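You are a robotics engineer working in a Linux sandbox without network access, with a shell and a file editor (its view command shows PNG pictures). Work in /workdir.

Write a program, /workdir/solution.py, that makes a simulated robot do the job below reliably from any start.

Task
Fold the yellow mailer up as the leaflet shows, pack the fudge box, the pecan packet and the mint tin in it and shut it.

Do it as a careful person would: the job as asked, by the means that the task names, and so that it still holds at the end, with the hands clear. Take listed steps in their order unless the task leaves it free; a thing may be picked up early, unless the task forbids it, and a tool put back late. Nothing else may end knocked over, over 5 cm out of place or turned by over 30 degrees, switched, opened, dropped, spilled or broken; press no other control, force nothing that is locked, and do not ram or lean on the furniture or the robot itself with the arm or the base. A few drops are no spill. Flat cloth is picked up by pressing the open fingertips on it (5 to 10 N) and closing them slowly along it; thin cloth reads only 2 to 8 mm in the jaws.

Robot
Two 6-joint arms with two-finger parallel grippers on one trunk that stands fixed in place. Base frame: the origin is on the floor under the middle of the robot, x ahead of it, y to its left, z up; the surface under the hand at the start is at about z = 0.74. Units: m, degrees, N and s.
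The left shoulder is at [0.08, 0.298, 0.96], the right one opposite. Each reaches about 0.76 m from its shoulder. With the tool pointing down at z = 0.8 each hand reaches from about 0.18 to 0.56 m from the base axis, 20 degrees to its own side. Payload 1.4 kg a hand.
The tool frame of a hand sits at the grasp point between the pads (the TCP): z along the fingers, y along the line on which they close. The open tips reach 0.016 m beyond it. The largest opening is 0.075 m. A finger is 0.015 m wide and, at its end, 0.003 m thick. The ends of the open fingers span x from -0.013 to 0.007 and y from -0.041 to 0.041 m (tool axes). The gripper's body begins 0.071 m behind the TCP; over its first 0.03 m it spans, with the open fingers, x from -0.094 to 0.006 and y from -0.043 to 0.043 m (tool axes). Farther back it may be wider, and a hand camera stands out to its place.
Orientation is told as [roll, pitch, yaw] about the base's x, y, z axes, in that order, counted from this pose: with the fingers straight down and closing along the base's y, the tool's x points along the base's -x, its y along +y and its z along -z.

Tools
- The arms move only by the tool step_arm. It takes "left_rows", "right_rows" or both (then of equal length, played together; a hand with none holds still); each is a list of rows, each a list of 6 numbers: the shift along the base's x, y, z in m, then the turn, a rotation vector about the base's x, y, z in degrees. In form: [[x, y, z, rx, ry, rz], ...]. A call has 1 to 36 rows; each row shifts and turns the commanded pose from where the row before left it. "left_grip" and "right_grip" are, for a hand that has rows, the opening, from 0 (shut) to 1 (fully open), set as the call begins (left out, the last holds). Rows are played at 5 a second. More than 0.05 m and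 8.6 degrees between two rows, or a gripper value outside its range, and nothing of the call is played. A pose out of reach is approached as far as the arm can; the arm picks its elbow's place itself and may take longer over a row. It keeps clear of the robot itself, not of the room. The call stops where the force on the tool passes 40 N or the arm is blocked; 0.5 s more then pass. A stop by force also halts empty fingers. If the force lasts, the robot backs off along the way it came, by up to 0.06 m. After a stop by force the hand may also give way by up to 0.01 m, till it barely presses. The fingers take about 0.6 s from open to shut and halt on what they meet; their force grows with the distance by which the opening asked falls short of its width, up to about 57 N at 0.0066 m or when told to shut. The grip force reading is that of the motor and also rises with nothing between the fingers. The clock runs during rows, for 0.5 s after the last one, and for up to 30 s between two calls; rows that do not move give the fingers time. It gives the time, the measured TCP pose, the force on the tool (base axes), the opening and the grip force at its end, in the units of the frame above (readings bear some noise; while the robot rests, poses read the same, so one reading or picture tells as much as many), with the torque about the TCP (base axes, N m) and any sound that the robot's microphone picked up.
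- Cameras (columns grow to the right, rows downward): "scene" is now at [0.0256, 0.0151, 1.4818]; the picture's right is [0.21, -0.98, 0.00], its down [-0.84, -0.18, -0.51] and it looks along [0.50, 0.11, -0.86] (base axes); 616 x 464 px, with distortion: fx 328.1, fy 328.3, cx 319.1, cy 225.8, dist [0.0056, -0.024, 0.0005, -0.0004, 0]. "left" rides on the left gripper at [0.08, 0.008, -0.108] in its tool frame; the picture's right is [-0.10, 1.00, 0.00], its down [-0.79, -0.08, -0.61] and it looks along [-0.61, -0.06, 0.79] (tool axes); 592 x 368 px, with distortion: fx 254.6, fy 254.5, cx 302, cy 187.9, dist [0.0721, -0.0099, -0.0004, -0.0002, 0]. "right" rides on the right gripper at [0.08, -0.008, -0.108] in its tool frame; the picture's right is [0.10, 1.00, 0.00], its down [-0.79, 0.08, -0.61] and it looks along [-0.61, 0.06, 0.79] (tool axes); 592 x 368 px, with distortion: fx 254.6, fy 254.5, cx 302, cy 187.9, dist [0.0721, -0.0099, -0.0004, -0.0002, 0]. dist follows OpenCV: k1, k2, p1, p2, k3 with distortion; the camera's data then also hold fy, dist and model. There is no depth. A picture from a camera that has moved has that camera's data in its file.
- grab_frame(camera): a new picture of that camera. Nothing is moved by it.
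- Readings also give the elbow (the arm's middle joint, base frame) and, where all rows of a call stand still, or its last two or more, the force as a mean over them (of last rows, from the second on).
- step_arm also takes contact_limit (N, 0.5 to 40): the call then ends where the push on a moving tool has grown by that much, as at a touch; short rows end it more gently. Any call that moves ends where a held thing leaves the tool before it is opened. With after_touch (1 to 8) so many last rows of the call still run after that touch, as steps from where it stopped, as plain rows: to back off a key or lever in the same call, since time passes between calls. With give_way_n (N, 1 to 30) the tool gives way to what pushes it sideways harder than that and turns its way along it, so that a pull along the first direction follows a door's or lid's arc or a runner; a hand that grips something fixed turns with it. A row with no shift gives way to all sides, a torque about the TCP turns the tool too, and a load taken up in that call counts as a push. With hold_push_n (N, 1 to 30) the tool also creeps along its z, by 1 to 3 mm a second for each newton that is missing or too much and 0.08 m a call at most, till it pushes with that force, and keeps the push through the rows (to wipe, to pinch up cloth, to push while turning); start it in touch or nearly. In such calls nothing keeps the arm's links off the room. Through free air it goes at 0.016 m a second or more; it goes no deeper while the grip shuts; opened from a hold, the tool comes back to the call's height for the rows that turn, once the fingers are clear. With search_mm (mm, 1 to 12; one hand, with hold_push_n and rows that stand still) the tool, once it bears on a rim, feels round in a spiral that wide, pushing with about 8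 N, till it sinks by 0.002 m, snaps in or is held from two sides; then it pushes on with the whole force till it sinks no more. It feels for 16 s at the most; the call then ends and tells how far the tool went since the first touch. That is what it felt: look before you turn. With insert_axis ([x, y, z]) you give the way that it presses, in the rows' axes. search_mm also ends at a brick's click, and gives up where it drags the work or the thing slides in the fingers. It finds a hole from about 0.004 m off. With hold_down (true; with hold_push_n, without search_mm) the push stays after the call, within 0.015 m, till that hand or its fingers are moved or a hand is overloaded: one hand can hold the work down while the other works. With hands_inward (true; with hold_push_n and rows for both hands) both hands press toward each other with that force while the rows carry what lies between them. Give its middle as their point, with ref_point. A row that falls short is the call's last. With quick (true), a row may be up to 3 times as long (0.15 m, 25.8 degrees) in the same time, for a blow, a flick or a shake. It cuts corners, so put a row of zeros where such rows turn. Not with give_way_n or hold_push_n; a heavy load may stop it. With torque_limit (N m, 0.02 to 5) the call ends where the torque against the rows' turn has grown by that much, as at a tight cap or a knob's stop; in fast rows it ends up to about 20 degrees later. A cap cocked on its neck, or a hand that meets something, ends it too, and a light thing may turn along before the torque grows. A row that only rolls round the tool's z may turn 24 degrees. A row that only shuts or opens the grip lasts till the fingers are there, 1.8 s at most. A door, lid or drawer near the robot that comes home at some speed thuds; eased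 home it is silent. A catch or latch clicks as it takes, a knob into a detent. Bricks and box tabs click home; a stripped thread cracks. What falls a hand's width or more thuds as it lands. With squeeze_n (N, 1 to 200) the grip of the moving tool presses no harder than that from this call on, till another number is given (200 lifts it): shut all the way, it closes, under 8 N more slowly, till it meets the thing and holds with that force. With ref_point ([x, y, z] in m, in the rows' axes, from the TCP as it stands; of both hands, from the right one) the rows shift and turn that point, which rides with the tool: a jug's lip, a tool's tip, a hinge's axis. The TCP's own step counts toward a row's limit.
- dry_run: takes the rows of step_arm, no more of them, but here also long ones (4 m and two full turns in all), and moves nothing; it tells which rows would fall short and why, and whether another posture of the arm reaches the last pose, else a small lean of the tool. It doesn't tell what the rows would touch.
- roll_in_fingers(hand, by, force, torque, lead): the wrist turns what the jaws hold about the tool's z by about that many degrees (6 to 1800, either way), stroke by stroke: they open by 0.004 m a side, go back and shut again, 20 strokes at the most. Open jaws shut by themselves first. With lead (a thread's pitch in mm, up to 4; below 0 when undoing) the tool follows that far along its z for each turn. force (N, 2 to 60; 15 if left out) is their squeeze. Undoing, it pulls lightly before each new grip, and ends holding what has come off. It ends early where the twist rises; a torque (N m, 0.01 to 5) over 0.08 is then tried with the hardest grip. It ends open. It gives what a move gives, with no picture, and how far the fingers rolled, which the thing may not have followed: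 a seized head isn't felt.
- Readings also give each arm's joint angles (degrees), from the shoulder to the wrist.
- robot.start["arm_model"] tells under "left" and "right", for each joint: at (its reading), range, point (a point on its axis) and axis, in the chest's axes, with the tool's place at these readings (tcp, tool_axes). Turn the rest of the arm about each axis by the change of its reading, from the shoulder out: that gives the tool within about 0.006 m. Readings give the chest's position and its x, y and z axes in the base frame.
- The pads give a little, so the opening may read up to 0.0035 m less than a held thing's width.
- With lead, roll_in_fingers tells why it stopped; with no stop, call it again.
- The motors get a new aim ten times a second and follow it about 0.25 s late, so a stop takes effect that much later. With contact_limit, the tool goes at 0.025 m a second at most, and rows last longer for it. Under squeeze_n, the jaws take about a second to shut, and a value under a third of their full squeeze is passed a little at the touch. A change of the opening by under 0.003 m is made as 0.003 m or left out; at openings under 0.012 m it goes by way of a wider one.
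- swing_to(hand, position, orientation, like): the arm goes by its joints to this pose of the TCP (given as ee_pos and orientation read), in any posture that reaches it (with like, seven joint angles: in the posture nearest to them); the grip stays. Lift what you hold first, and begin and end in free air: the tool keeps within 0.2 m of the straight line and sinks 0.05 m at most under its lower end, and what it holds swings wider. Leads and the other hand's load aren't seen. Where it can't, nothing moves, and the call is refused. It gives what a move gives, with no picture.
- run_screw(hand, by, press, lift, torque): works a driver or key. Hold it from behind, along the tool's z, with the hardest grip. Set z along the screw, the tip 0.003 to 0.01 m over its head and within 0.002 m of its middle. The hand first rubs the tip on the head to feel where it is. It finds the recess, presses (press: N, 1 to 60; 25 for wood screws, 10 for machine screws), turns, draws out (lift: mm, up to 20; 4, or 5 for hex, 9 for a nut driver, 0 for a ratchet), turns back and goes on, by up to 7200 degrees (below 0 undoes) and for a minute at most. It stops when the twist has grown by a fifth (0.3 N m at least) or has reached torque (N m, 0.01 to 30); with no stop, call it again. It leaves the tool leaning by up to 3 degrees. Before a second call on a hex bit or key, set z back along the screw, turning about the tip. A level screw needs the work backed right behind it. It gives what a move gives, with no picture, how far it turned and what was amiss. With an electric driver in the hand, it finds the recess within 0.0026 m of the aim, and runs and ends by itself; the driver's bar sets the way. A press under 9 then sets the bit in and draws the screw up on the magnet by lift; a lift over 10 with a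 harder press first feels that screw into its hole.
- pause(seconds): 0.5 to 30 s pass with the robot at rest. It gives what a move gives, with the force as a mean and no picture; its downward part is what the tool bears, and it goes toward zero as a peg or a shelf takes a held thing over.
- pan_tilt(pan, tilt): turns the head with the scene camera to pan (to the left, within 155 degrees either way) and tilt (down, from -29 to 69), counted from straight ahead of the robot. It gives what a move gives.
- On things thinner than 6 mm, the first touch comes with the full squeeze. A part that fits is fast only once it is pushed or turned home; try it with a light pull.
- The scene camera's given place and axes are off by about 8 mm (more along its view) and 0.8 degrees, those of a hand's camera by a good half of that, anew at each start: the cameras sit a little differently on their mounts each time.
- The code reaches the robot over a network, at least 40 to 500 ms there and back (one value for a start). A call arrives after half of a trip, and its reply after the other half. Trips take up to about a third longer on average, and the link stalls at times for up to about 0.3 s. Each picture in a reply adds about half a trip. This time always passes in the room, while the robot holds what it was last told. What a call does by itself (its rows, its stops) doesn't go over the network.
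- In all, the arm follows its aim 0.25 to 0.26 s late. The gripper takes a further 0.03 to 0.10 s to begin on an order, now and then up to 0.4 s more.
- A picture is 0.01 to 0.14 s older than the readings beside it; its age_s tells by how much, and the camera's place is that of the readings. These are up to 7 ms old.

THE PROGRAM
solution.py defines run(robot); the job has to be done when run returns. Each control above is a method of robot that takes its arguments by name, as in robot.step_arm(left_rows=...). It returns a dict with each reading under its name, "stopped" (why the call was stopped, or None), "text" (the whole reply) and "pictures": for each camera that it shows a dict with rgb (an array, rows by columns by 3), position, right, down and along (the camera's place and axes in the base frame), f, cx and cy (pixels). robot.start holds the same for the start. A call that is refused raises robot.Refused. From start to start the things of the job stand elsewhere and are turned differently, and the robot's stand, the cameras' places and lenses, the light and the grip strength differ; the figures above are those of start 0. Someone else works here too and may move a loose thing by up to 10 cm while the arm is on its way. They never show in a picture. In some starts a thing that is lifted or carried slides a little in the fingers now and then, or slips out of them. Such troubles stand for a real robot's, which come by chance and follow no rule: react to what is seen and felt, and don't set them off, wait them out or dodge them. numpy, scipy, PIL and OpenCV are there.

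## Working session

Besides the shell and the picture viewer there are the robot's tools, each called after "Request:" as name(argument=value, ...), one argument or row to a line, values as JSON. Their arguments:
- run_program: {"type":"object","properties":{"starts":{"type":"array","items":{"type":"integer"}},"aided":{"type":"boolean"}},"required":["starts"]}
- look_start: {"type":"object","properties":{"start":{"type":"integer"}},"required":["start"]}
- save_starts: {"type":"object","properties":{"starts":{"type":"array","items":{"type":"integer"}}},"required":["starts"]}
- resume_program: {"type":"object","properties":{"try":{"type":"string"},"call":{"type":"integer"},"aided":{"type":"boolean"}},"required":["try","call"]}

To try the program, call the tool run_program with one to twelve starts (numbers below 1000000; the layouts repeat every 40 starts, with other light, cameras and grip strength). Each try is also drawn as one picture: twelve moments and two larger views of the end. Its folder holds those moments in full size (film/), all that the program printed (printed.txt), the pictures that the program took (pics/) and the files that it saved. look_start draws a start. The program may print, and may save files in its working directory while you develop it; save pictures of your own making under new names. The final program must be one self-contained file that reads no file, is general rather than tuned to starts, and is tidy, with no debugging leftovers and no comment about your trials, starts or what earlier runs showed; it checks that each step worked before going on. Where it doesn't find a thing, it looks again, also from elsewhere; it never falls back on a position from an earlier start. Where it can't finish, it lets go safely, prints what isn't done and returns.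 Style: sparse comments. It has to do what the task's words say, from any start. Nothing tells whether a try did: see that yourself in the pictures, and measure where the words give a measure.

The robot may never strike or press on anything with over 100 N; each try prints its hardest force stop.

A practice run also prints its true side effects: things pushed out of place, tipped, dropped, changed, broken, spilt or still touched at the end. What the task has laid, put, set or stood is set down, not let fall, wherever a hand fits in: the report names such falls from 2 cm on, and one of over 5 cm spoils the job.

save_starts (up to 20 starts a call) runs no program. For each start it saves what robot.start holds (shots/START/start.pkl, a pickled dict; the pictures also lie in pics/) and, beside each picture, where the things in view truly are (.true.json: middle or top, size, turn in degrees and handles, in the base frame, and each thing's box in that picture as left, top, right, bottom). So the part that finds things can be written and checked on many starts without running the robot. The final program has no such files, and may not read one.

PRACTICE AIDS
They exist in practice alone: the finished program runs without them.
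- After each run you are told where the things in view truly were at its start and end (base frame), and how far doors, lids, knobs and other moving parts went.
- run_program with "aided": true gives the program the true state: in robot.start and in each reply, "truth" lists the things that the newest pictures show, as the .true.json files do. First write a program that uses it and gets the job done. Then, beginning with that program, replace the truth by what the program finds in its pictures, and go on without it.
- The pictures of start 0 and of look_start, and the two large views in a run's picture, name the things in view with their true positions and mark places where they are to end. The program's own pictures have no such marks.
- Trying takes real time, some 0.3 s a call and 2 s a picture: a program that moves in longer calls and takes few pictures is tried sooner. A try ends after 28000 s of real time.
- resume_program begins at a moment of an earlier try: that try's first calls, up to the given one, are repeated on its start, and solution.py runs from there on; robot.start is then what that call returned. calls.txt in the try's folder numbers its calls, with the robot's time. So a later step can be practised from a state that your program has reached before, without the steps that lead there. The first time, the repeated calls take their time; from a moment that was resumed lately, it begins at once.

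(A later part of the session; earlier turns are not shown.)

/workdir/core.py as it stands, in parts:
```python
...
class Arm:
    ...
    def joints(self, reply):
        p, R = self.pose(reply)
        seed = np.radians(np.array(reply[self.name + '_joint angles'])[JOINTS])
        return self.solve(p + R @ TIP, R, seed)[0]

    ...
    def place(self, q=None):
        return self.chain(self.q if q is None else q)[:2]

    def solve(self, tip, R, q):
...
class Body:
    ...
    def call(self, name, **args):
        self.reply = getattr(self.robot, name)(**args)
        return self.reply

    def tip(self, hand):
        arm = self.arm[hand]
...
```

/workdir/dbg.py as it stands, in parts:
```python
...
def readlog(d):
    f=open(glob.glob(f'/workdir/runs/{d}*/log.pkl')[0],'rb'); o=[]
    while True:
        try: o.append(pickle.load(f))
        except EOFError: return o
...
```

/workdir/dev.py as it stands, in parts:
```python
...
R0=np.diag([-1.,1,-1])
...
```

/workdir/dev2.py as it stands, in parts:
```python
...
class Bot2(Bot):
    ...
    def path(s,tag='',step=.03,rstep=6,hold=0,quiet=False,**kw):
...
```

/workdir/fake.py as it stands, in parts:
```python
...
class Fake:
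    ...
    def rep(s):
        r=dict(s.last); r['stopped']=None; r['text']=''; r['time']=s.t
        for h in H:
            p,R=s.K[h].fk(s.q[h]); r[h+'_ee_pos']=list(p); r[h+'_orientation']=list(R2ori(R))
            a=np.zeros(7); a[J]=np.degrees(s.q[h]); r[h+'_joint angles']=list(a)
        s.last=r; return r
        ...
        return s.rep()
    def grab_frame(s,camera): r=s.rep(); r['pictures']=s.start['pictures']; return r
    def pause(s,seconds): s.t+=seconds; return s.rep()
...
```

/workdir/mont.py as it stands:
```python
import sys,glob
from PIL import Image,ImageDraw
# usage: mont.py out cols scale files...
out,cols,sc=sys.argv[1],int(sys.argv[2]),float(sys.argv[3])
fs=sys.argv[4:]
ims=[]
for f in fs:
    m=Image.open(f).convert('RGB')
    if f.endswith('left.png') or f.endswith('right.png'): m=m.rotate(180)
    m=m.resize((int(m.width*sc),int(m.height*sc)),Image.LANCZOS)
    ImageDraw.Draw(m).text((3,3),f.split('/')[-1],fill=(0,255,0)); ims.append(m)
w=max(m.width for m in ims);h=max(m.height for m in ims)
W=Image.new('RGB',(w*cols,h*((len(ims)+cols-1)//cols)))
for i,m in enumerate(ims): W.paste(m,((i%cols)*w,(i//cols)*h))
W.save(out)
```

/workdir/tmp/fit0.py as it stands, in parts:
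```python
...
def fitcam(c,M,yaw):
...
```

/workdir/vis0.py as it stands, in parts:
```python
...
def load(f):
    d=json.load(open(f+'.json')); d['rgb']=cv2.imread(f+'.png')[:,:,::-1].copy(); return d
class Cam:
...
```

Request:
run_program(
  starts=[0,3,23,13],
  aided=true,
)

```text
start 0: the program crashed; ended at 51 s after 42 calls; force stops 0; side effects: care box is still touched; picture: runs/022_start0/film.png
truly, at the start (base frame, m): yellow mailer middle [0.4, 0.108, 0.741], turned -89.0 degrees; fudge box middle [0.301, 0.407, 0.749], turned -158.0 degrees; yellow mailer inside top [0.404, 0.108, 0.743], turned -89.0 degrees; pecan packet middle [0.553, 0.327, 0.748], turned -106.0 degrees; mint tin middle [0.438, -0.321, 0.748], turned 178.0 degrees; yellow mailer right front ear middle [0.317, -0.007, 0.741], turned to -0.0 degrees (shut 90.0, open 0.0); yellow mailer left front ear middle [0.313, 0.22, 0.741], turned to -0.0 degrees (shut 90.0, open 0.0); yellow mailer right outer wall middle [0.402, -0.018, 0.741], turned to -0.0 degrees (shut 90.0, open 0.0); yellow mailer front wall middle [0.314, 0.106, 0.741], turned to 0.0 degrees (shut 90.0, open 0.0); yellow mailer right wall top middle [0.403, -0.054, 0.741], turned to 0.0 degrees (shut 90.0, open 0.0); yellow mailer left wall top middle [0.398, 0.27, 0.741], turned to 0.0 degrees (shut 90.0, open 0.0); yellow mailer right inner wall middle [0.403, -0.089, 0.741], turned to 0.0 degrees (shut 90.0, open 0.0); yellow mailer left inner wall middle [0.397, 0.305, 0.741], turned to 0.0 degrees (shut 90.0, open 0.0); yellow mailer left outer wall middle [0.398, 0.234, 0.741], turned to -0.0 degrees (shut 90.0, open 0.0); yellow mailer left back ear middle [0.483, 0.223, 0.741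], turned to 0.0 degrees (shut 90.0, open 0.0); yellow mailer right back ear middle [0.487, -0.004, 0.741], turned to 0.0 degrees (shut 90.0, open 0.0)
truly, at the end (base frame, m): yellow mailer middle [0.4, 0.108, 0.741], turned -89.0 degrees; fudge box middle [0.301, 0.407, 0.749], turned -158.0 degrees; yellow mailer inside top [0.404, 0.108, 0.743], turned -89.0 degrees; pecan packet middle [0.553, 0.327, 0.748], turned -106.0 degrees; mint tin middle [0.438, -0.321, 0.748], turned 178.0 degrees; yellow mailer front wall middle [0.314, 0.106, 0.741], turned to 0.0 degrees (shut 90.0, open 0.0); yellow mailer back wall middle [0.487, 0.109, 0.741], turned to 0.0 degrees (shut 90.0, open 0.0); yellow mailer left outer wall middle [0.398, 0.234, 0.741], turned to 0.0 degrees (shut 90.0, open 0.0); yellow mailer left front ear middle [0.313, 0.22, 0.741], turned to 0.0 degrees (shut 90.0, open 0.0); yellow mailer left back ear middle [0.483, 0.223, 0.741], turned to 0.0 degrees (shut 90.0, open 0.0); yellow mailer left wall top middle [0.398, 0.27, 0.742], turned to -0.0 degrees (shut 90.0, open 0.0); yellow mailer right outer wall middle [0.402, -0.018, 0.741], turned to 0.0 degrees (shut 90.0, open 0.0); yellow mailer right front ear middle [0.317, -0.007, 0.742], turned to 0.0 degrees (shut 90.0, open 0.0); yellow mailer right back ear middle [0.487, -0.004, 0.741], turned to 0.0 degrees (shut 90.0, open 0.0); yellow mailer left inner wall middle [0.397, 0.305, 0.742], turned to -0.0 degrees (shut 90.0, open 0.0); yellow mailer lid middle [0.572, 0.111, 0.742], turned to -0.0 degrees (shut 90.0, open 0.0)
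truly, parts that move: yellow mailer right front ear turns from 90 (shut) to 0 (open) degrees: -0 at the start, -0 to -0 on the way, 0 at the end; yellow mailer left front ear turns from 90 (shut) to 0 (open) degrees: -0 at the start, -0 to -0 on the way, 0 at the end; yellow mailer right outer wall turns from 90 (shut) to 0 (open) degrees: -0 at the start, -0 to -0 on the way, 0 at the end; yellow mailer front wall turns from 90 (shut) to 0 (open) degrees: 0 at the start, 0 to 0 on the way, 0 at the end; yellow mailer right wall top turns from 90 (shut) to 0 (open) degrees: 0 at the start, 0 to 0 on the way, 0 at the end; yellow mailer left wall top turns from 90 (shut) to 0 (open) degrees: 0 at the start, 0 to 0 on the way, -0 at the end; yellow mailer right inner wall turns from 90 (shut) to 0 (open) degrees: 0 at the start, 0 to 0 on the way, 0 at the end; yellow mailer left inner wall turns from 90 (shut) to 0 (open) degrees: 0 at the start, 0 to 0 on the way, -0 at the end
[39] touch l[-25  -2   2] e[ 5  3 -3] F[-2  1  9]  | M[0.4, 0.108, 0.741] y-89 t0 
[41] touch l[-25  -3   1] e[ 5  3 -2] F[ 0  0 15]  | M[0.4, 0.108, 0.741] y-89 t0 
Traceback (most recent call last):
  File "solution.py", line 41, in run
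    b.unpin(h)
    ~~~~~~~^^^
  File "/workdir/steps.py", line 42, in unpin
    self.arm[hand].q = self.arm[hand].joints(self.reply)
                       ~~~~~~~~~~~~~~~~~~~~~^^^^^^^^^^^^
  File "/workdir/core.py", line 78, in joints
    p, R = self.pose(reply)
           ~~~~~~~~~^^^^^^^
  File "/workdir/core.py", line 74, in pose
    R = Rotation.from_euler('xyz', reply[self.name + '_orientation'], degrees=True).as_matrix() @ DOWN
                                   ~~~~~^^^^^^^^^^^^^^^^^^^^^^^^^^^^
KeyError: 'left_orientation'

start 3: the program crashed; ended at 62 s after 42 calls; force stops 0; side effects: care box is still touched; picture: runs/022_start3/film.png
truly, at the start (base frame, m): yellow mailer middle [0.41, -0.002, 0.741], turned -82.0 degrees; fudge box middle [0.449, 0.353, 0.749], turned -135.0 degrees; yellow mailer inside top [0.414, -0.002, 0.743], turned -82.0 degrees; pecan packet middle [0.5, 0.255, 0.748], turned 175.0 degrees; mint tin middle [0.437, -0.379, 0.748], turned 167.0 degrees; yellow mailer left inner wall middle [0.381, 0.193, 0.741], turned to 0.0 degrees (shut 90.0, open 0.0); yellow mailer right front ear middle [0.342, -0.127, 0.741], turned to -0.0 degrees (shut 90.0, open 0.0); yellow mailer left wall top middle [0.386, 0.158, 0.741], turned to 0.0 degrees (shut 90.0, open 0.0); yellow mailer left outer wall middle [0.391, 0.122, 0.741], turned to -0.0 degrees (shut 90.0, open 0.0); yellow mailer front wall middle [0.324, -0.015, 0.741], turned to 0.0 degrees (shut 90.0, open 0.0); yellow mailer left front ear middle [0.309, 0.098, 0.741], turned to -0.0 degrees (shut 90.0, open 0.0); yellow mailer right outer wall middle [0.428, -0.127, 0.741], turned to -0.0 degrees (shut 90.0, open 0.0); yellow mailer right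 wall top middle [0.433, -0.162, 0.741], turned to 0.0 degrees (shut 90.0, open 0.0); yellow mailer left back ear middle [0.477, 0.123, 0.741], turned to 0.0 degrees (shut 90.0, open 0.0); yellow mailer right inner wall middle [0.439, -0.197, 0.741], turned to 0.0 degrees (shut 90.0, open 0.0); yellow mailer right back ear middle [0.511, -0.102, 0.741], turned to 0.0 degrees (shut 90.0, open 0.0)
truly, at the end (base frame, m): yellow mailer middle [0.41, -0.002, 0.741], turned -82.0 degrees; yellow mailer inside top [0.414, -0.002, 0.743], turned -82.0 degrees; pecan packet middle [0.5, 0.255, 0.748], turned 175.0 degrees; mint tin middle [0.437, -0.379, 0.748], turned 167.0 degrees; yellow mailer front wall middle [0.324, -0.015, 0.741], turned to 0.0 degrees (shut 90.0, open 0.0); yellow mailer back wall middle [0.495, 0.01, 0.741], turned to 0.0 degrees (shut 90.0, open 0.0); yellow mailer left outer wall middle [0.391, 0.122, 0.741], turned to 0.0 degrees (shut 90.0, open 0.0); yellow mailer left front ear middle [0.309, 0.098, 0.741], turned to 0.0 degrees (shut 90.0, open 0.0); yellow mailer left back ear middle [0.477, 0.123, 0.741], turned to 0.0 degrees (shut 90.0, open 0.0); yellow mailer left wall top middle [0.386, 0.158, 0.741], turned to -0.0 degrees (shut 90.0, open 0.0); yellow mailer right outer wall middle [0.428, -0.127, 0.741], turned to 0.0 degrees (shut 90.0, open 0.0); yellow mailer right front ear middle [0.342, -0.127, 0.742], turned to 0.0 degrees (shut 90.0, open 0.0); yellow mailer right back ear middle [0.511, -0.102, 0.741], turned to 0.0 degrees (shut 90.0, open 0.0); yellow mailer left inner wall middle [0.381, 0.193, 0.742], turned to -0.0 degrees (shut 90.0, open 0.0); yellow mailer lid middle [0.579, 0.023, 0.741], turned to -0.0 degrees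 (shut 90.0, open 0.0); yellow mailer right wall top middle [0.433, -0.162, 0.741], turned to -0.0 degrees (shut 90.0, open 0.0)
truly, parts that move: yellow mailer left inner wall turns from 90 (shut) to 0 (open) degrees: 0 at the start, 0 to 0 on the way, -0 at the end; yellow mailer right front ear turns from 90 (shut) to 0 (open) degrees: -0 at the start, -0 to -0 on the way, 0 at the end; yellow mailer left wall top turns from 90 (shut) to 0 (open) degrees: 0 at the start, 0 to 0 on the way, -0 at the end; yellow mailer left outer wall turns from 90 (shut) to 0 (open) degrees: -0 at the start, -0 to -0 on the way, 0 at the end; yellow mailer front wall turns from 90 (shut) to 0 (open) degrees: 0 at the start, 0 to 0 on the way, 0 at the end; yellow mailer left front ear turns from 90 (shut) to 0 (open) degrees: -0 at the start, -0 to -0 on the way, 0 at the end; yellow mailer right outer wall turns from 90 (shut) to 0 (open) degrees: -0 at the start, -0 to -0 on the way, 0 at the end; yellow mailer right wall top turns from 90 (shut) to 0 (open) degrees: 0 at the start, 0 to 0 on the way, -0 at the end
[39] touch l[-25   2   2] e[ 5  1 -3] F[-1  0  6]  | M[0.41, -0.002, 0.741] y-82 t0 
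[41] touch l[-26   2   1] e[ 6  1 -2] F[-2  0 12]  | M[0.41, -0.002, 0.741] y-82 t0 
Traceback (most recent call last):
  File "solution.py", line 41, in run
    b.unpin(h)
    ~~~~~~~^^^
  File "/workdir/steps.py", line 42, in unpin
    self.arm[hand].q = self.arm[hand].joints(self.reply)
                       ~~~~~~~~~~~~~~~~~~~~~^^^^^^^^^^^^
  File "/workdir/core.py", line 78, in joints
    p, R = self.pose(reply)
           ~~~~~~~~~^^^^^^^
  File "/workdir/core.py", line 74, in pose
    R = Rotation.from_euler('xyz', reply[self.name + '_orientation'], degrees=True).as_matrix() @ DOWN
                                   ~~~~~^^^^^^^^^^^^^^^^^^^^^^^^^^^^
KeyError: 'left_orientation'

start 23: the program crashed; ended at 52 s after 42 calls; force stops 0; side effects: care box is still touched; picture: runs/022_start23/film.png
truly, at the start (base frame, m): yellow mailer middle [0.434, 0.005, 0.741], turned -94.0 degrees; fudge box middle [0.313, 0.367, 0.749], turned 44.0 degrees; yellow mailer inside top [0.438, 0.005, 0.743], turned -94.0 degrees; pecan packet middle [0.575, 0.275, 0.748], turned 125.0 degrees; mint tin middle [0.409, -0.323, 0.748], turned -47.0 degrees; yellow mailer right front ear middle [0.342, -0.103, 0.741], turned to -0.0 degrees (shut 90.0, open 0.0); yellow mailer left front ear middle [0.357, 0.124, 0.741], turned to -0.0 degrees (shut 90.0, open 0.0); yellow mailer front wall middle [0.348, 0.011, 0.741], turned to 0.0 degrees (shut 90.0, open 0.0); yellow mailer left inner wall middle [0.447, 0.202, 0.741], turned to 0.0 degrees (shut 90.0, open 0.0); yellow mailer left wall top middle [0.445, 0.167, 0.741], turned to 0.0 degrees (shut 90.0, open 0.0); yellow mailer right outer wall middle [0.426, -0.121, 0.741], turned to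 -0.0 degrees (shut 90.0, open 0.0); yellow mailer left outer wall middle [0.442, 0.131, 0.741], turned to -0.0 degrees (shut 90.0, open 0.0); yellow mailer right wall top middle [0.423, -0.156, 0.741], turned to 0.0 degrees (shut 90.0, open 0.0); yellow mailer right inner wall middle [0.421, -0.192, 0.741], turned to 0.0 degrees (shut 90.0, open 0.0); yellow mailer right back ear middle [0.511, -0.114, 0.741], turned to 0.0 degrees (shut 90.0, open 0.0); yellow mailer left back ear middle [0.526, 0.113, 0.741], turned to 0.0 degrees (shut 90.0, open 0.0)
truly, at the end (base frame, m): yellow mailer middle [0.434, 0.005, 0.741], turned -94.0 degrees; yellow mailer inside top [0.438, 0.005, 0.743], turned -94.0 degrees; pecan packet middle [0.575, 0.275, 0.748], turned 125.0 degrees; mint tin middle [0.409, -0.323, 0.748], turned -47.0 degrees; yellow mailer front wall middle [0.348, 0.011, 0.741], turned to 0.0 degrees (shut 90.0, open 0.0); yellow mailer back wall middle [0.52, -0.001, 0.741], turned to 0.0 degrees (shut 90.0, open 0.0); yellow mailer left outer wall middle [0.442, 0.131, 0.741], turned to 0.0 degrees (shut 90.0, open 0.0); yellow mailer left front ear middle [0.357, 0.124, 0.741], turned to 0.0 degrees (shut 90.0, open 0.0); yellow mailer left back ear middle [0.526, 0.113, 0.741], turned to 0.0 degrees (shut 90.0, open 0.0); yellow mailer left wall top middle [0.445, 0.167, 0.741], turned to -0.0 degrees (shut 90.0, open 0.0); yellow mailer right outer wall middle [0.426, -0.121, 0.741], turned to 0.0 degrees (shut 90.0, open 0.0); yellow mailer right front ear middle [0.342, -0.103, 0.741], turned to 0.0 degrees (shut 90.0, open 0.0); yellow mailer right back ear middle [0.511, -0.114, 0.741], turned to 0.0 degrees (shut 90.0, open 0.0); yellow mailer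 left inner wall middle [0.447, 0.202, 0.742], turned to -0.0 degrees (shut 90.0, open 0.0); yellow mailer lid middle [0.605, -0.006, 0.741], turned to -0.0 degrees (shut 90.0, open 0.0); yellow mailer right wall top middle [0.423, -0.156, 0.741], turned to -0.0 degrees (shut 90.0, open 0.0)
truly, parts that move: yellow mailer right front ear turns from 90 (shut) to 0 (open) degrees: -0 at the start, -0 to -0 on the way, 0 at the end; yellow mailer left front ear turns from 90 (shut) to 0 (open) degrees: -0 at the start, -0 to -0 on the way, 0 at the end; yellow mailer front wall turns from 90 (shut) to 0 (open) degrees: 0 at the start, 0 to 0 on the way, 0 at the end; yellow mailer left inner wall turns from 90 (shut) to 0 (open) degrees: 0 at the start, 0 to 0 on the way, -0 at the end; yellow mailer left wall top turns from 90 (shut) to 0 (open) degrees: 0 at the start, 0 to 0 on the way, -0 at the end; yellow mailer right outer wall turns from 90 (shut) to 0 (open) degrees: -0 at the start, -0 to -0 on the way, 0 at the end; yellow mailer left outer wall turns from 90 (shut) to 0 (open) degrees: -0 at the start, -0 to -0 on the way, 0 at the end; yellow mailer right wall top turns from 90 (shut) to 0 (open) degrees: 0 at the start, 0 to 0 on the way, -0 at the end
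[39] touch l[-24  -2   4] e[ 4  1 -5] F[-2  0  7]  | M[0.434, 0.005, 0.741] y-94 t0 
[41] touch l[-25  -2   3] e[ 5  1 -4] F[-1  0 15]  | M[0.434, 0.005, 0.741] y-94 t0 
Traceback (most recent call last):
  File "solution.py", line 41, in run
    b.unpin(h)
    ~~~~~~~^^^
  File "/workdir/steps.py", line 42, in unpin
    self.arm[hand].q = self.arm[hand].joints(self.reply)
                       ~~~~~~~~~~~~~~~~~~~~~^^^^^^^^^^^^
  File "/workdir/core.py", line 78, in joints
    p, R = self.pose(reply)
           ~~~~~~~~~^^^^^^^
  File "/workdir/core.py", line 74, in pose
    R = Rotation.from_euler('xyz', reply[self.name + '_orientation'], degrees=True).as_matrix() @ DOWN
                                   ~~~~~^^^^^^^^^^^^^^^^^^^^^^^^^^^^
KeyError: 'left_orientation'

start 13: the program crashed; ended at 58 s after 42 calls; force stops 0; side effects: care box is still touched; picture: runs/022_start13/film.png
truly, at the start (base frame, m): yellow mailer middle [0.433, -0.024, 0.741], turned -77.0 degrees; fudge box middle [0.474, 0.325, 0.749], turned 24.0 degrees; yellow mailer inside top [0.437, -0.023, 0.743], turned -77.0 degrees; pecan packet middle [0.586, 0.284, 0.748], turned 68.0 degrees; mint tin middle [0.445, -0.349, 0.748], turned 52.0 degrees; yellow mailer left front ear middle [0.325, 0.068, 0.741], turned to -0.0 degrees (shut 90.0, open 0.0); yellow mailer left inner wall middle [0.39, 0.168, 0.741], turned to 0.0 degrees (shut 90.0, open 0.0); yellow mailer left wall top middle [0.397, 0.134, 0.741], turned to 0.0 degrees (shut 90.0, open 0.0); yellow mailer left outer wall middle [0.405, 0.099, 0.741], turned to -0.0 degrees (shut 90.0, open 0.0); yellow mailer front wall middle [0.349, -0.043, 0.741], turned to 0.0 degrees (shut 90.0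, open 0.0); yellow mailer right front ear middle [0.375, -0.154, 0.741], turned to -0.0 degrees (shut 90.0, open 0.0); yellow mailer left back ear middle [0.491, 0.105, 0.741], turned to 0.0 degrees (shut 90.0, open 0.0); yellow mailer right outer wall middle [0.461, -0.147, 0.741], turned to -0.0 degrees (shut 90.0, open 0.0); yellow mailer right wall top middle [0.469, -0.182, 0.741], turned to 0.0 degrees (shut 90.0, open 0.0); yellow mailer back wall middle [0.518, -0.005, 0.741], turned to -0.0 degrees (shut 90.0, open 0.0); yellow mailer right inner wall middle [0.476, -0.217, 0.741], turned to 0.0 degrees (shut 90.0, open 0.0)
truly, at the end (base frame, m): yellow mailer middle [0.433, -0.024, 0.741], turned -77.0 degrees; yellow mailer inside top [0.437, -0.023, 0.743], turned -77.0 degrees; pecan packet middle [0.586, 0.284, 0.748], turned 68.0 degrees; mint tin middle [0.445, -0.349, 0.748], turned 52.0 degrees; yellow mailer back wall middle [0.518, -0.005, 0.741], turned to 0.0 degrees (shut 90.0, open 0.0); yellow mailer left outer wall middle [0.405, 0.099, 0.741], turned to 0.0 degrees (shut 90.0, open 0.0); yellow mailer front wall middle [0.349, -0.043, 0.741], turned to 0.0 degrees (shut 90.0, open 0.0); yellow mailer left back ear middle [0.491, 0.105, 0.741], turned to 0.0 degrees (shut 90.0, open 0.0); yellow mailer left front ear middle [0.325, 0.068, 0.741], turned to 0.0 degrees (shut 90.0, open 0.0); yellow mailer left wall top middle [0.397, 0.134, 0.741], turned to -0.0 degrees (shut 90.0, open 0.0); yellow mailer right outer wall middle [0.461, -0.147, 0.741], turned to 0.0 degrees (shut 90.0, open 0.0); yellow mailer left inner wall middle [0.39, 0.168, 0.742], turned to -0.0 degrees (shut 90.0, open 0.0); yellow mailer right back ear middle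 [0.541, -0.117, 0.741], turned to 0.0 degrees (shut 90.0, open 0.0); yellow mailer lid middle [0.6, 0.013, 0.742], turned to -0.0 degrees (shut 90.0, open 0.0); yellow mailer right front ear middle [0.375, -0.154, 0.742], turned to 0.0 degrees (shut 90.0, open 0.0); yellow mailer left lid wing middle [0.577, 0.117, 0.741], turned to 0.0 degrees (shut 90.0, open 0.0)
truly, parts that move: yellow mailer left front ear turns from 90 (shut) to 0 (open) degrees: -0 at the start, -0 to -0 on the way, 0 at the end; yellow mailer left inner wall turns from 90 (shut) to 0 (open) degrees: 0 at the start, 0 to 0 on the way, -0 at the end; yellow mailer left wall top turns from 90 (shut) to 0 (open) degrees: 0 at the start, 0 to 0 on the way, -0 at the end; yellow mailer left outer wall turns from 90 (shut) to 0 (open) degrees: -0 at the start, -0 to -0 on the way, 0 at the end; yellow mailer front wall turns from 90 (shut) to 0 (open) degrees: 0 at the start, 0 to 0 on the way, 0 at the end; yellow mailer right front ear turns from 90 (shut) to 0 (open) degrees: -0 at the start, -0 to -0 on the way, 0 at the end; yellow mailer left back ear turns from 90 (shut) to 0 (open) degrees: 0 at the start, 0 to 0 on the way, 0 at the end; yellow mailer right outer wall turns from 90 (shut) to 0 (open) degrees: -0 at the start, -0 to -0 on the way, 0 at the end
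[39] touch l[-26   4   4] e[ 6  1 -5] F[-1  1  8]  | M[0.433, -0.024, 0.741] y-77 t0 
[41] touch l[-27   4   2] e[ 7  1 -3] F[-1  0 13]  | M[0.433, -0.024, 0.741] y-77 t0 
Traceback (most recent call last):
  File "solution.py", line 41, in run
    b.unpin(h)
    ~~~~~~~^^^
  File "/workdir/steps.py", line 42, in unpin
    self.arm[hand].q = self.arm[hand].joints(self.reply)
                       ~~~~~~~~~~~~~~~~~~~~~^^^^^^^^^^^^
  File "/workdir/core.py", line 78, in joints
    p, R = self.pose(reply)
           ~~~~~~~~~^^^^^^^
  File "/workdir/core.py", line 74, in pose
    R = Rotation.from_euler('xyz', reply[self.name + '_orientation'], degrees=True).as_matrix() @ DOWN
                                   ~~~~~^^^^^^^^^^^^^^^^^^^^^^^^^^^^
KeyError: 'left_orientation'
```

```bash
cd /workdir && python3 - <<'E'
s=open('core.py').read()
s=s.replace("""        self.reply = getattr(self.robot, name)(**args)
        return self.reply
""","""        reply = getattr(self.robot, name)(**args)
        self.reply = {**self.reply, **reply}
        return self.reply
""")
open('core.py','w').write(s)
s=open('fake.py').read()
s=s.replace("def grab_frame(s,camera): r=s.rep(); r['pictures']=s.start['pictures']; return r","def grab_frame(s,camera): return dict(pictures={camera:s.start['pictures'][camera]},text='')")
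open('fake.py','w').write(s)
E
ls runs/022_start3/pics; cat runs/022_start3/pics/005_left.json; head -8 runs/022_start3/calls.txt | cut -c1-200; python3 mont.py tmp/m.png 4 .6 runs/022_start3/pics/*left.png; python3 -c "
from dbg import *
L=readlog('022_start3'); print([(e['n'],e['name']) for e in L][:12]); print(L[4]['d']['reply'].keys())"
```

```text
000_left.json
000_left.png
000_right.json
000_right.png
000_scene.json
000_scene.png
002_scene.json
002_scene.png
006_left.json
006_left.png
009_left.json
009_left.png
013_left.json
013_left.png
017_left.json
017_left.png
020_left.json
020_left.png
024_left.json
024_left.png
028_left.json
028_left.png
031_left.json
031_left.png
035_left.json
035_left.png
039_left.json
039_left.png
042_left.json
042_left.png
046_left.json
046_left.png
048_left.json
048_left.png
051_left.json
051_left.png
1 3.1 s step_arm
2 3.4 s grab_frame
3 8.0 s step_arm
4 9.6 s step_arm
5 9.9 s grab_frame
6 11.7 s step_arm
7 13.3 s step_arm
8 13.6 s grab_frame
[(1, 'step_arm'), (2, 'grab_frame'), (3, 'step_arm'), (4, 'step_arm'), (5, 'grab_frame'), (6, 'step_arm'), (7, 'step_arm'), (8, 'grab_frame'), (9, 'step_arm'), (10, 'step_arm'), (11, 'grab_frame'), (12, 'step_arm')]
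dict_keys(['stopped', 'text', 'taken', 'truth'])cat: runs/022_start3/pics/005_left.json: No such file or directory
```

View /workdir/tmp/m.png

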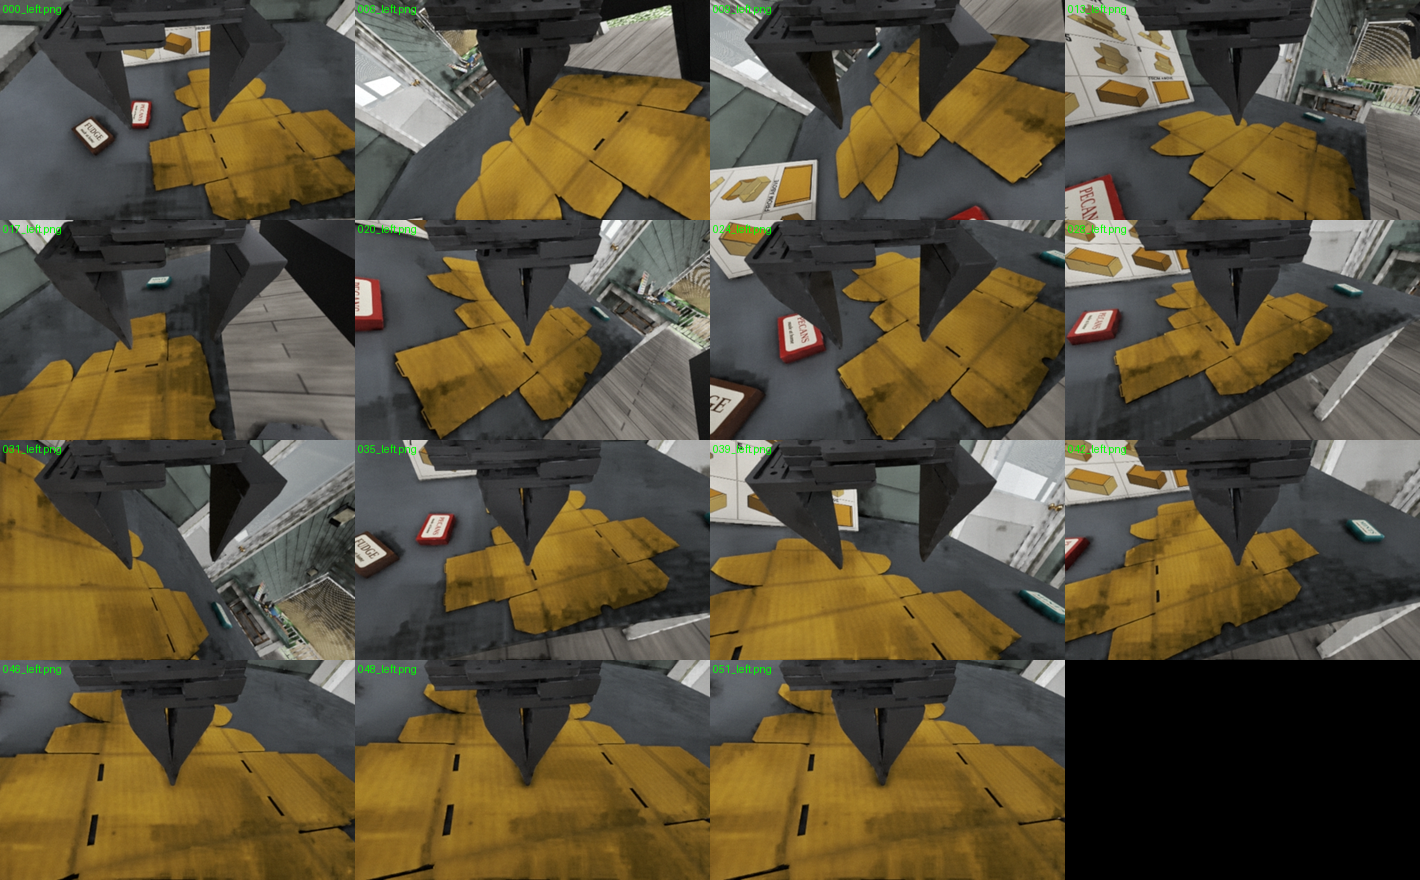

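```bash
cd /workdir && cat > tmp/cal0.py <<'E'
import sys; sys.path.insert(0,'/workdir'); sys.path.insert(0,'/workdir/tmp')
from dbg import *
from vis0 import *; import model; from fit0 import fitcam
import glob
def truepose(rep):
    T={t['name']:t for t in rep['truth']}; m=T['yellow mailer']
    return m['centre'][:2],m['yaw']
def collect(run):
    L=readlog(run); d=glob.glob(f'/workdir/runs/{run}*')[0]
    fs=sorted(f[:-4] for f in glob.glob(d+'/pics/*.png') if not f.split('/')[-1].startswith('000'))
    G=[e for e in L if e['name']=='grab_frame']; out=[]
    M,yaw=truepose(G[0]['d']['reply'])
    for e,f in zip(G,fs):
        h=e['args']['camera']; assert f.endswith(h)
        prev=[p for p in L if p['n']<e['n'] and p['name']!='grab_frame'][-1]['d']
        c=Cam(load(f)); p0,R0=c.p.copy(),c.R.copy()
        x,r,idx,_=fitcam(c,M,yaw)
        o=dict(h=h,f=f,p0=p0,R0=R0,p=c.p,R=c.R,n=len(r),med=np.median(abs(r)),x=x,M=M,yaw=yaw)
        if h!='scene': o.update(A=prev['arm'][h],q=prev['arm'][h].joints(prev['reply']),rep=prev['reply'],F=np.array(prev['reply'][h+'_force']))
        out.append(o)
    return out
if __name__=='__main__':
  np.set_printoptions(precision=1,suppress=True,linewidth=200)
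  D={}
  for run in sys.argv[1:]:
    D[run]=collect(run); print(run)
    for o in D[run]:
        if o['h']=='scene': print('scene',o['x'][:3]*1e3,np.degrees(o['x'][3:]),o['med'].round(2)); continue
        A=o['A']; tip,R=A.place(o['q']); dR=o['R']@o['R0'].T; tt=o['p']+dR@(tip-o['p0']); o['tip']=tt; o['Rt']=dR@R
        A2=A; A2.low=A.low-1; A2.high=A.high+1
        dq=np.degrees(A2.solve(tt,dR@R,o['q'])[0]-o['q'])
        print(o['h'][0],np.degrees(o['q']).round().astype(int),'dtip',(tt-tip)*1e3,'dq',dq,o['n'],o['med'].round(2))
  pickle.dump(D,open('/workdir/tmp/cal.pkl','wb'))
E
python3 tmp/cal0.py 022_start0 022_start3 022_start23 022_start13
```

```text
022_start0
scene [-3.3 -1.6  2.7] [-0.7 -0.3  0.2] 0.25
l [  25   34  101   36   64 -109] dtip [-4.7 -8.  -8.1] dq [ 1.5  1.2 -0.2 -1.   0.5  2.7] 140 0.26
l [ 28  18 119  33  84 -98] dtip [ -4.3  -9.  -11. ] dq [ 1.8  1.8  0.3 -2.1  0.3  3.3] 163 0.49
l [ 22  21 112  16  71 -87] dtip [-0.3 -9.9 -6. ] dq [ 1.5  1.6 -1.  -0.5  1.   2.3] 147 0.37
l [ 20  13 134  -7  85 -85] dtip [  2.2 -10.2  -6.7] dq [ 1.5  2.2 -1.3 -0.8  0.9  2.3] 179 0.33
l [ 11  18 114  27  62 -27] dtip [ 8.4 -7.4 -4.9] dq [ 0.8  2.7 -2.5 -0.2  0.1  1.5] 254 0.32
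l [ 14  28 107  45  60 -19] dtip [ 6.3 -4.9 -7.7] dq [ 0.5  2.  -1.2 -1.3  0.4  2.3] 192 0.31
l [18 34 97 48 88 -9] dtip [  6.8  -2.8 -10. ] dq [-0.   2.4 -1.5 -1.   0.2  1.8] 220 0.46
l [ 37  10 127  29  89  13] dtip [  8.9  -3.3 -11.1] dq [-0.4  3.1 -0.8 -2.4  0.4  1. ] 232 0.4
l [ 32  23 101  56  88  25] dtip [  6.8  -0.1 -13.2] dq [-0.4  1.8  0.6 -2.7  0.5  1. ] 297 0.51
l [51 36 79 59 95 40] dtip [  7.2   3.3 -10.9] dq [-1.1  1.   0.9 -1.9 -0.2 -0.2] 205 0.37
l [ 34  20 132   2  63  64] dtip [  7.8   2.3 -14.2] dq [-1.3  3.5 -0.3 -3.  -0.7 -0.2] 111 0.22
l [ 21  40 102  32  83  22] dtip [  9.8  -0.1 -12. ] dq [-0.5  2.7 -1.6 -1.7  0.3  1.3] 131 0.44
l [ 21  41 102  31  83  21] dtip [ 10.3  -0.3 -11.1] dq [-0.6  2.6 -1.8 -1.4  0.2  1.2] 127 0.44
l [ 21  41 103  30  83  22] dtip [ 10.4  -0.5 -10.6] dq [-0.6  2.5 -1.6 -1.6 -0.   1.2] 127 0.43
022_start3
scene [-4.1  3.2 -5.1] [-0.1 -0.4 -0.7] 0.21
l [ 22  21 113  16  71 -88] dtip [-3.7 -2.   7.4] dq [ 0.2 -2.4  3.  -3.2 -0.5  1.3] 230 0.38
l [ 21  13 133  -6  85 -84] dtip [-3.8 -3.   8.3] dq [-0.1 -2.4  2.6 -2.8 -1.4  0.8] 326 0.41
l [ 11  18 114  27  62 -27] dtip [-0.4 -2.7  7.1] dq [ 0.1 -2.3  2.2 -2.4 -0.4  1.1] 298 0.34
l [ 58  38  80  49  99 -23] dtip [-9.3 -6.1 -2.9] dq [ 1.3 -1.9  4.  -4.2  0.1  2.4] 164 0.41
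l [ 13  29 107  45  60 -18] dtip [ 0.8 -1.8  3.3] dq [ 0.  -2.4  2.6 -3.1 -0.2  1.4] 297 0.4
l [18 34 97 49 87 -9] dtip [ 0.8 -4.1  1.3] dq [ 0.2 -2.2  2.9 -3.5 -0.4  1.7] 272 0.41
l [ 37  10 127  29  89  13] dtip [-2.4 -7.3  3.3] dq [ 1.1 -1.9  1.7 -2.1  0.2  2.5] 295 0.39
l [21 44 93 15 41 18] dtip [-1.2  3.5  6.6] dq [-0.6 -1.3  1.4 -0.7 -1.1 -0.8] 138 0.38
l [ 32  23 100  56  88  26] dtip [-0.7 -6.6 -0.4] dq [ 0.8 -2.   2.6 -3.2  0.1  2.5] 280 0.52
l [37 35 95 19 89 26] dtip [-1.3 -0.1  4.7] dq [-0.4 -2.   3.3 -3.5 -1.2  0.4] 208 0.34
l [50 36 79 59 94 40] dtip [-3.4 -7.4 -3.4] dq [ 0.9 -1.4  3.1 -3.8  0.   2.1] 257 0.43
l [33 51 81 41 84 34] dtip [ 2.5 -3.7 -0.3] dq [ 0.1 -1.5  3.1 -4.1  0.1  1.7] 154 0.52
l [33 52 82 39 84 34] dtip [ 3.2 -2.9 -1.2] dq [ 0.1 -1.9  4.1 -5.4  0.3  1.4] 128 0.39
l [33 52 82 39 84 34] dtip [ 3.6 -3.9 -0.3] dq [ 0.1 -1.8  3.8 -5.2  0.1  1.5] 126 0.4
022_start23
scene [-10.1  10.3  -3.1] [0.1 0.  0.2] 0.21
l [ 22  20 113  15  71 -88] dtip [ 9.  -5.5  3.2] dq [ 1.5  0.4 -0.1 -2.7  3.3 -0.4] 227 0.34
l [ 21  13 133  -7  86 -84] dtip [ 6.3 -3.6 10.1] dq [ 1.4 -0.4 -0.  -1.7  3.  -1. ] 341 0.44
l [ 11  17 114  28  62 -27] dtip [ 3.3 -1.5 -6.7] dq [ 1.5 -0.8  2.8 -4.7  2.9 -0.5] 311 0.26
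l [ 58  39  80  50  99 -23] dtip [ 4.6 -1.4 -4.8] dq [ 0.8 -0.9  3.5 -4.7  2.7 -1.5] 181 0.3
l [ 13  28 107  45  60 -18] dtip [  0.1   2.1 -12. ] dq [ 1.1 -1.2  3.7 -5.3  2.7 -0.5] 297 0.4
l [18 34 97 48 88 -9] dtip [ 1.9  4.2 -6. ] dq [ 0.7 -1.5  3.7 -4.6  2.5 -0.7] 271 0.39
l [ 37  10 127  29  89  13] dtip [ 3.5  0.2 -7.6] dq [ 1.4 -0.4  2.8 -4.8  3.  -0.2] 304 0.3
l [21 44 93 15 41 18] dtip [ -1.9  -4.3 -12.8] dq [ 1.2 -0.1  2.6 -4.7  2.2 -1.5] 135 0.29
l [ 32  23 101  56  88  26] dtip [ -0.3   1.1 -11.1] dq [ 1.5 -2.   4.9 -5.8  2.9  0.1] 293 0.45
l [37 35 96 18 88 26] dtip [ 3.6  2.2 -6.4] dq [ 0.4 -0.4  3.2 -5.   1.9 -1.8] 228 0.3
l [50 36 79 59 95 40] dtip [  0.2  -0.3 -12.7] dq [ 1.4 -1.6  5.5 -6.2  3.1 -0.4] 291 0.36
l [31 54 75 44 84 32] dtip [  1.5   1.5 -11.8] dq [ 1.  -1.4  5.3 -6.8  3.  -0.5] 144 0.44
l [31 55 75 42 84 32] dtip [  1.8   1.  -11.2] dq [ 1.  -1.3  5.  -6.6  2.9 -0.4] 138 0.42
l [31 55 75 42 84 32] dtip [  1.8  -0.4 -10.1] dq [ 1.  -1.4  4.9 -6.4  2.7 -0.3] 140 0.43
022_start13
scene [-1.4  0.7 -9.1] [ 0.5 -0.4  0.1] 0.23
l [ 22  21 112  16  71 -88] dtip [-1.2  1.  -4.7] dq [ 0.1  1.  -1.3  1.4  0.4  3. ] 245 0.34
l [ 20  13 132  -6  85 -84] dtip [-0.9 -0.5 -5.2] dq [ 0.   1.  -1.2  1.4 -0.2  2.5] 315 0.4
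l [ 11  17 115  28  62 -27] dtip [-0.4 -1.9 -1.3] dq [ 0.3  0.9 -1.1  0.9  0.5  3.1] 315 0.26
l [ 58  39  80  50  99 -23] dtip [-0.4  4.3 -5.2] dq [-0.4  0.8 -0.2  0.6  0.2  2.3] 169 0.33
l [ 14  29 106  46  60 -18] dtip [ 0.3 -0.7 -0.8] dq [-0.   0.8 -0.8  0.5  0.4  3. ] 289 0.45
l [18 33 98 48 88 -9] dtip [ 0.   1.4 -1.1] dq [-0.4  0.8 -0.9  0.9  0.2  2.8] 246 0.47
l [ 37  10 127  29  89  13] dtip [ 1.9  1.2 -2.5] dq [-0.5  1.3 -1.   0.8  0.4  2.7] 286 0.36
l [21 45 93 14 41 18] dtip [ 2.7  2.4 -3.9] dq [-0.5  1.5 -1.8  2.   0.   1.8] 149 0.25
l [ 32  22 101  57  88  26] dtip [ 0.8  1.6 -3.1] dq [-0.3  0.6 -0.1  0.2  0.7  3. ] 269 0.51
l [37 35 95 19 89 26] dtip [ 4.6  7.  -5.8] dq [-1.2  1.1 -0.9  0.9 -0.4  1.5] 225 0.36
l [50 35 80 59 94 40] dtip [ 3.5  1.9 -4.7] dq [-0.5  1.6 -1.6  1.4  0.5  2.7] 305 0.41
l [34 57 69 46 84 34] dtip [ 5.1  6.  -6.9] dq [-0.8  1.2 -0.7  0.1  0.8  2.3] 138 0.55
l [34 58 69 45 84 34] dtip [ 5.5  6.  -6.6] dq [-0.7  0.7  0.2 -0.8  1.1  2.2] 120 0.38
l [34 58 69 45 84 34] dtip [ 5.6  4.9 -5.3] dq [-0.7  0.6  0.1 -0.7  0.9  2.2] 119 0.38
```

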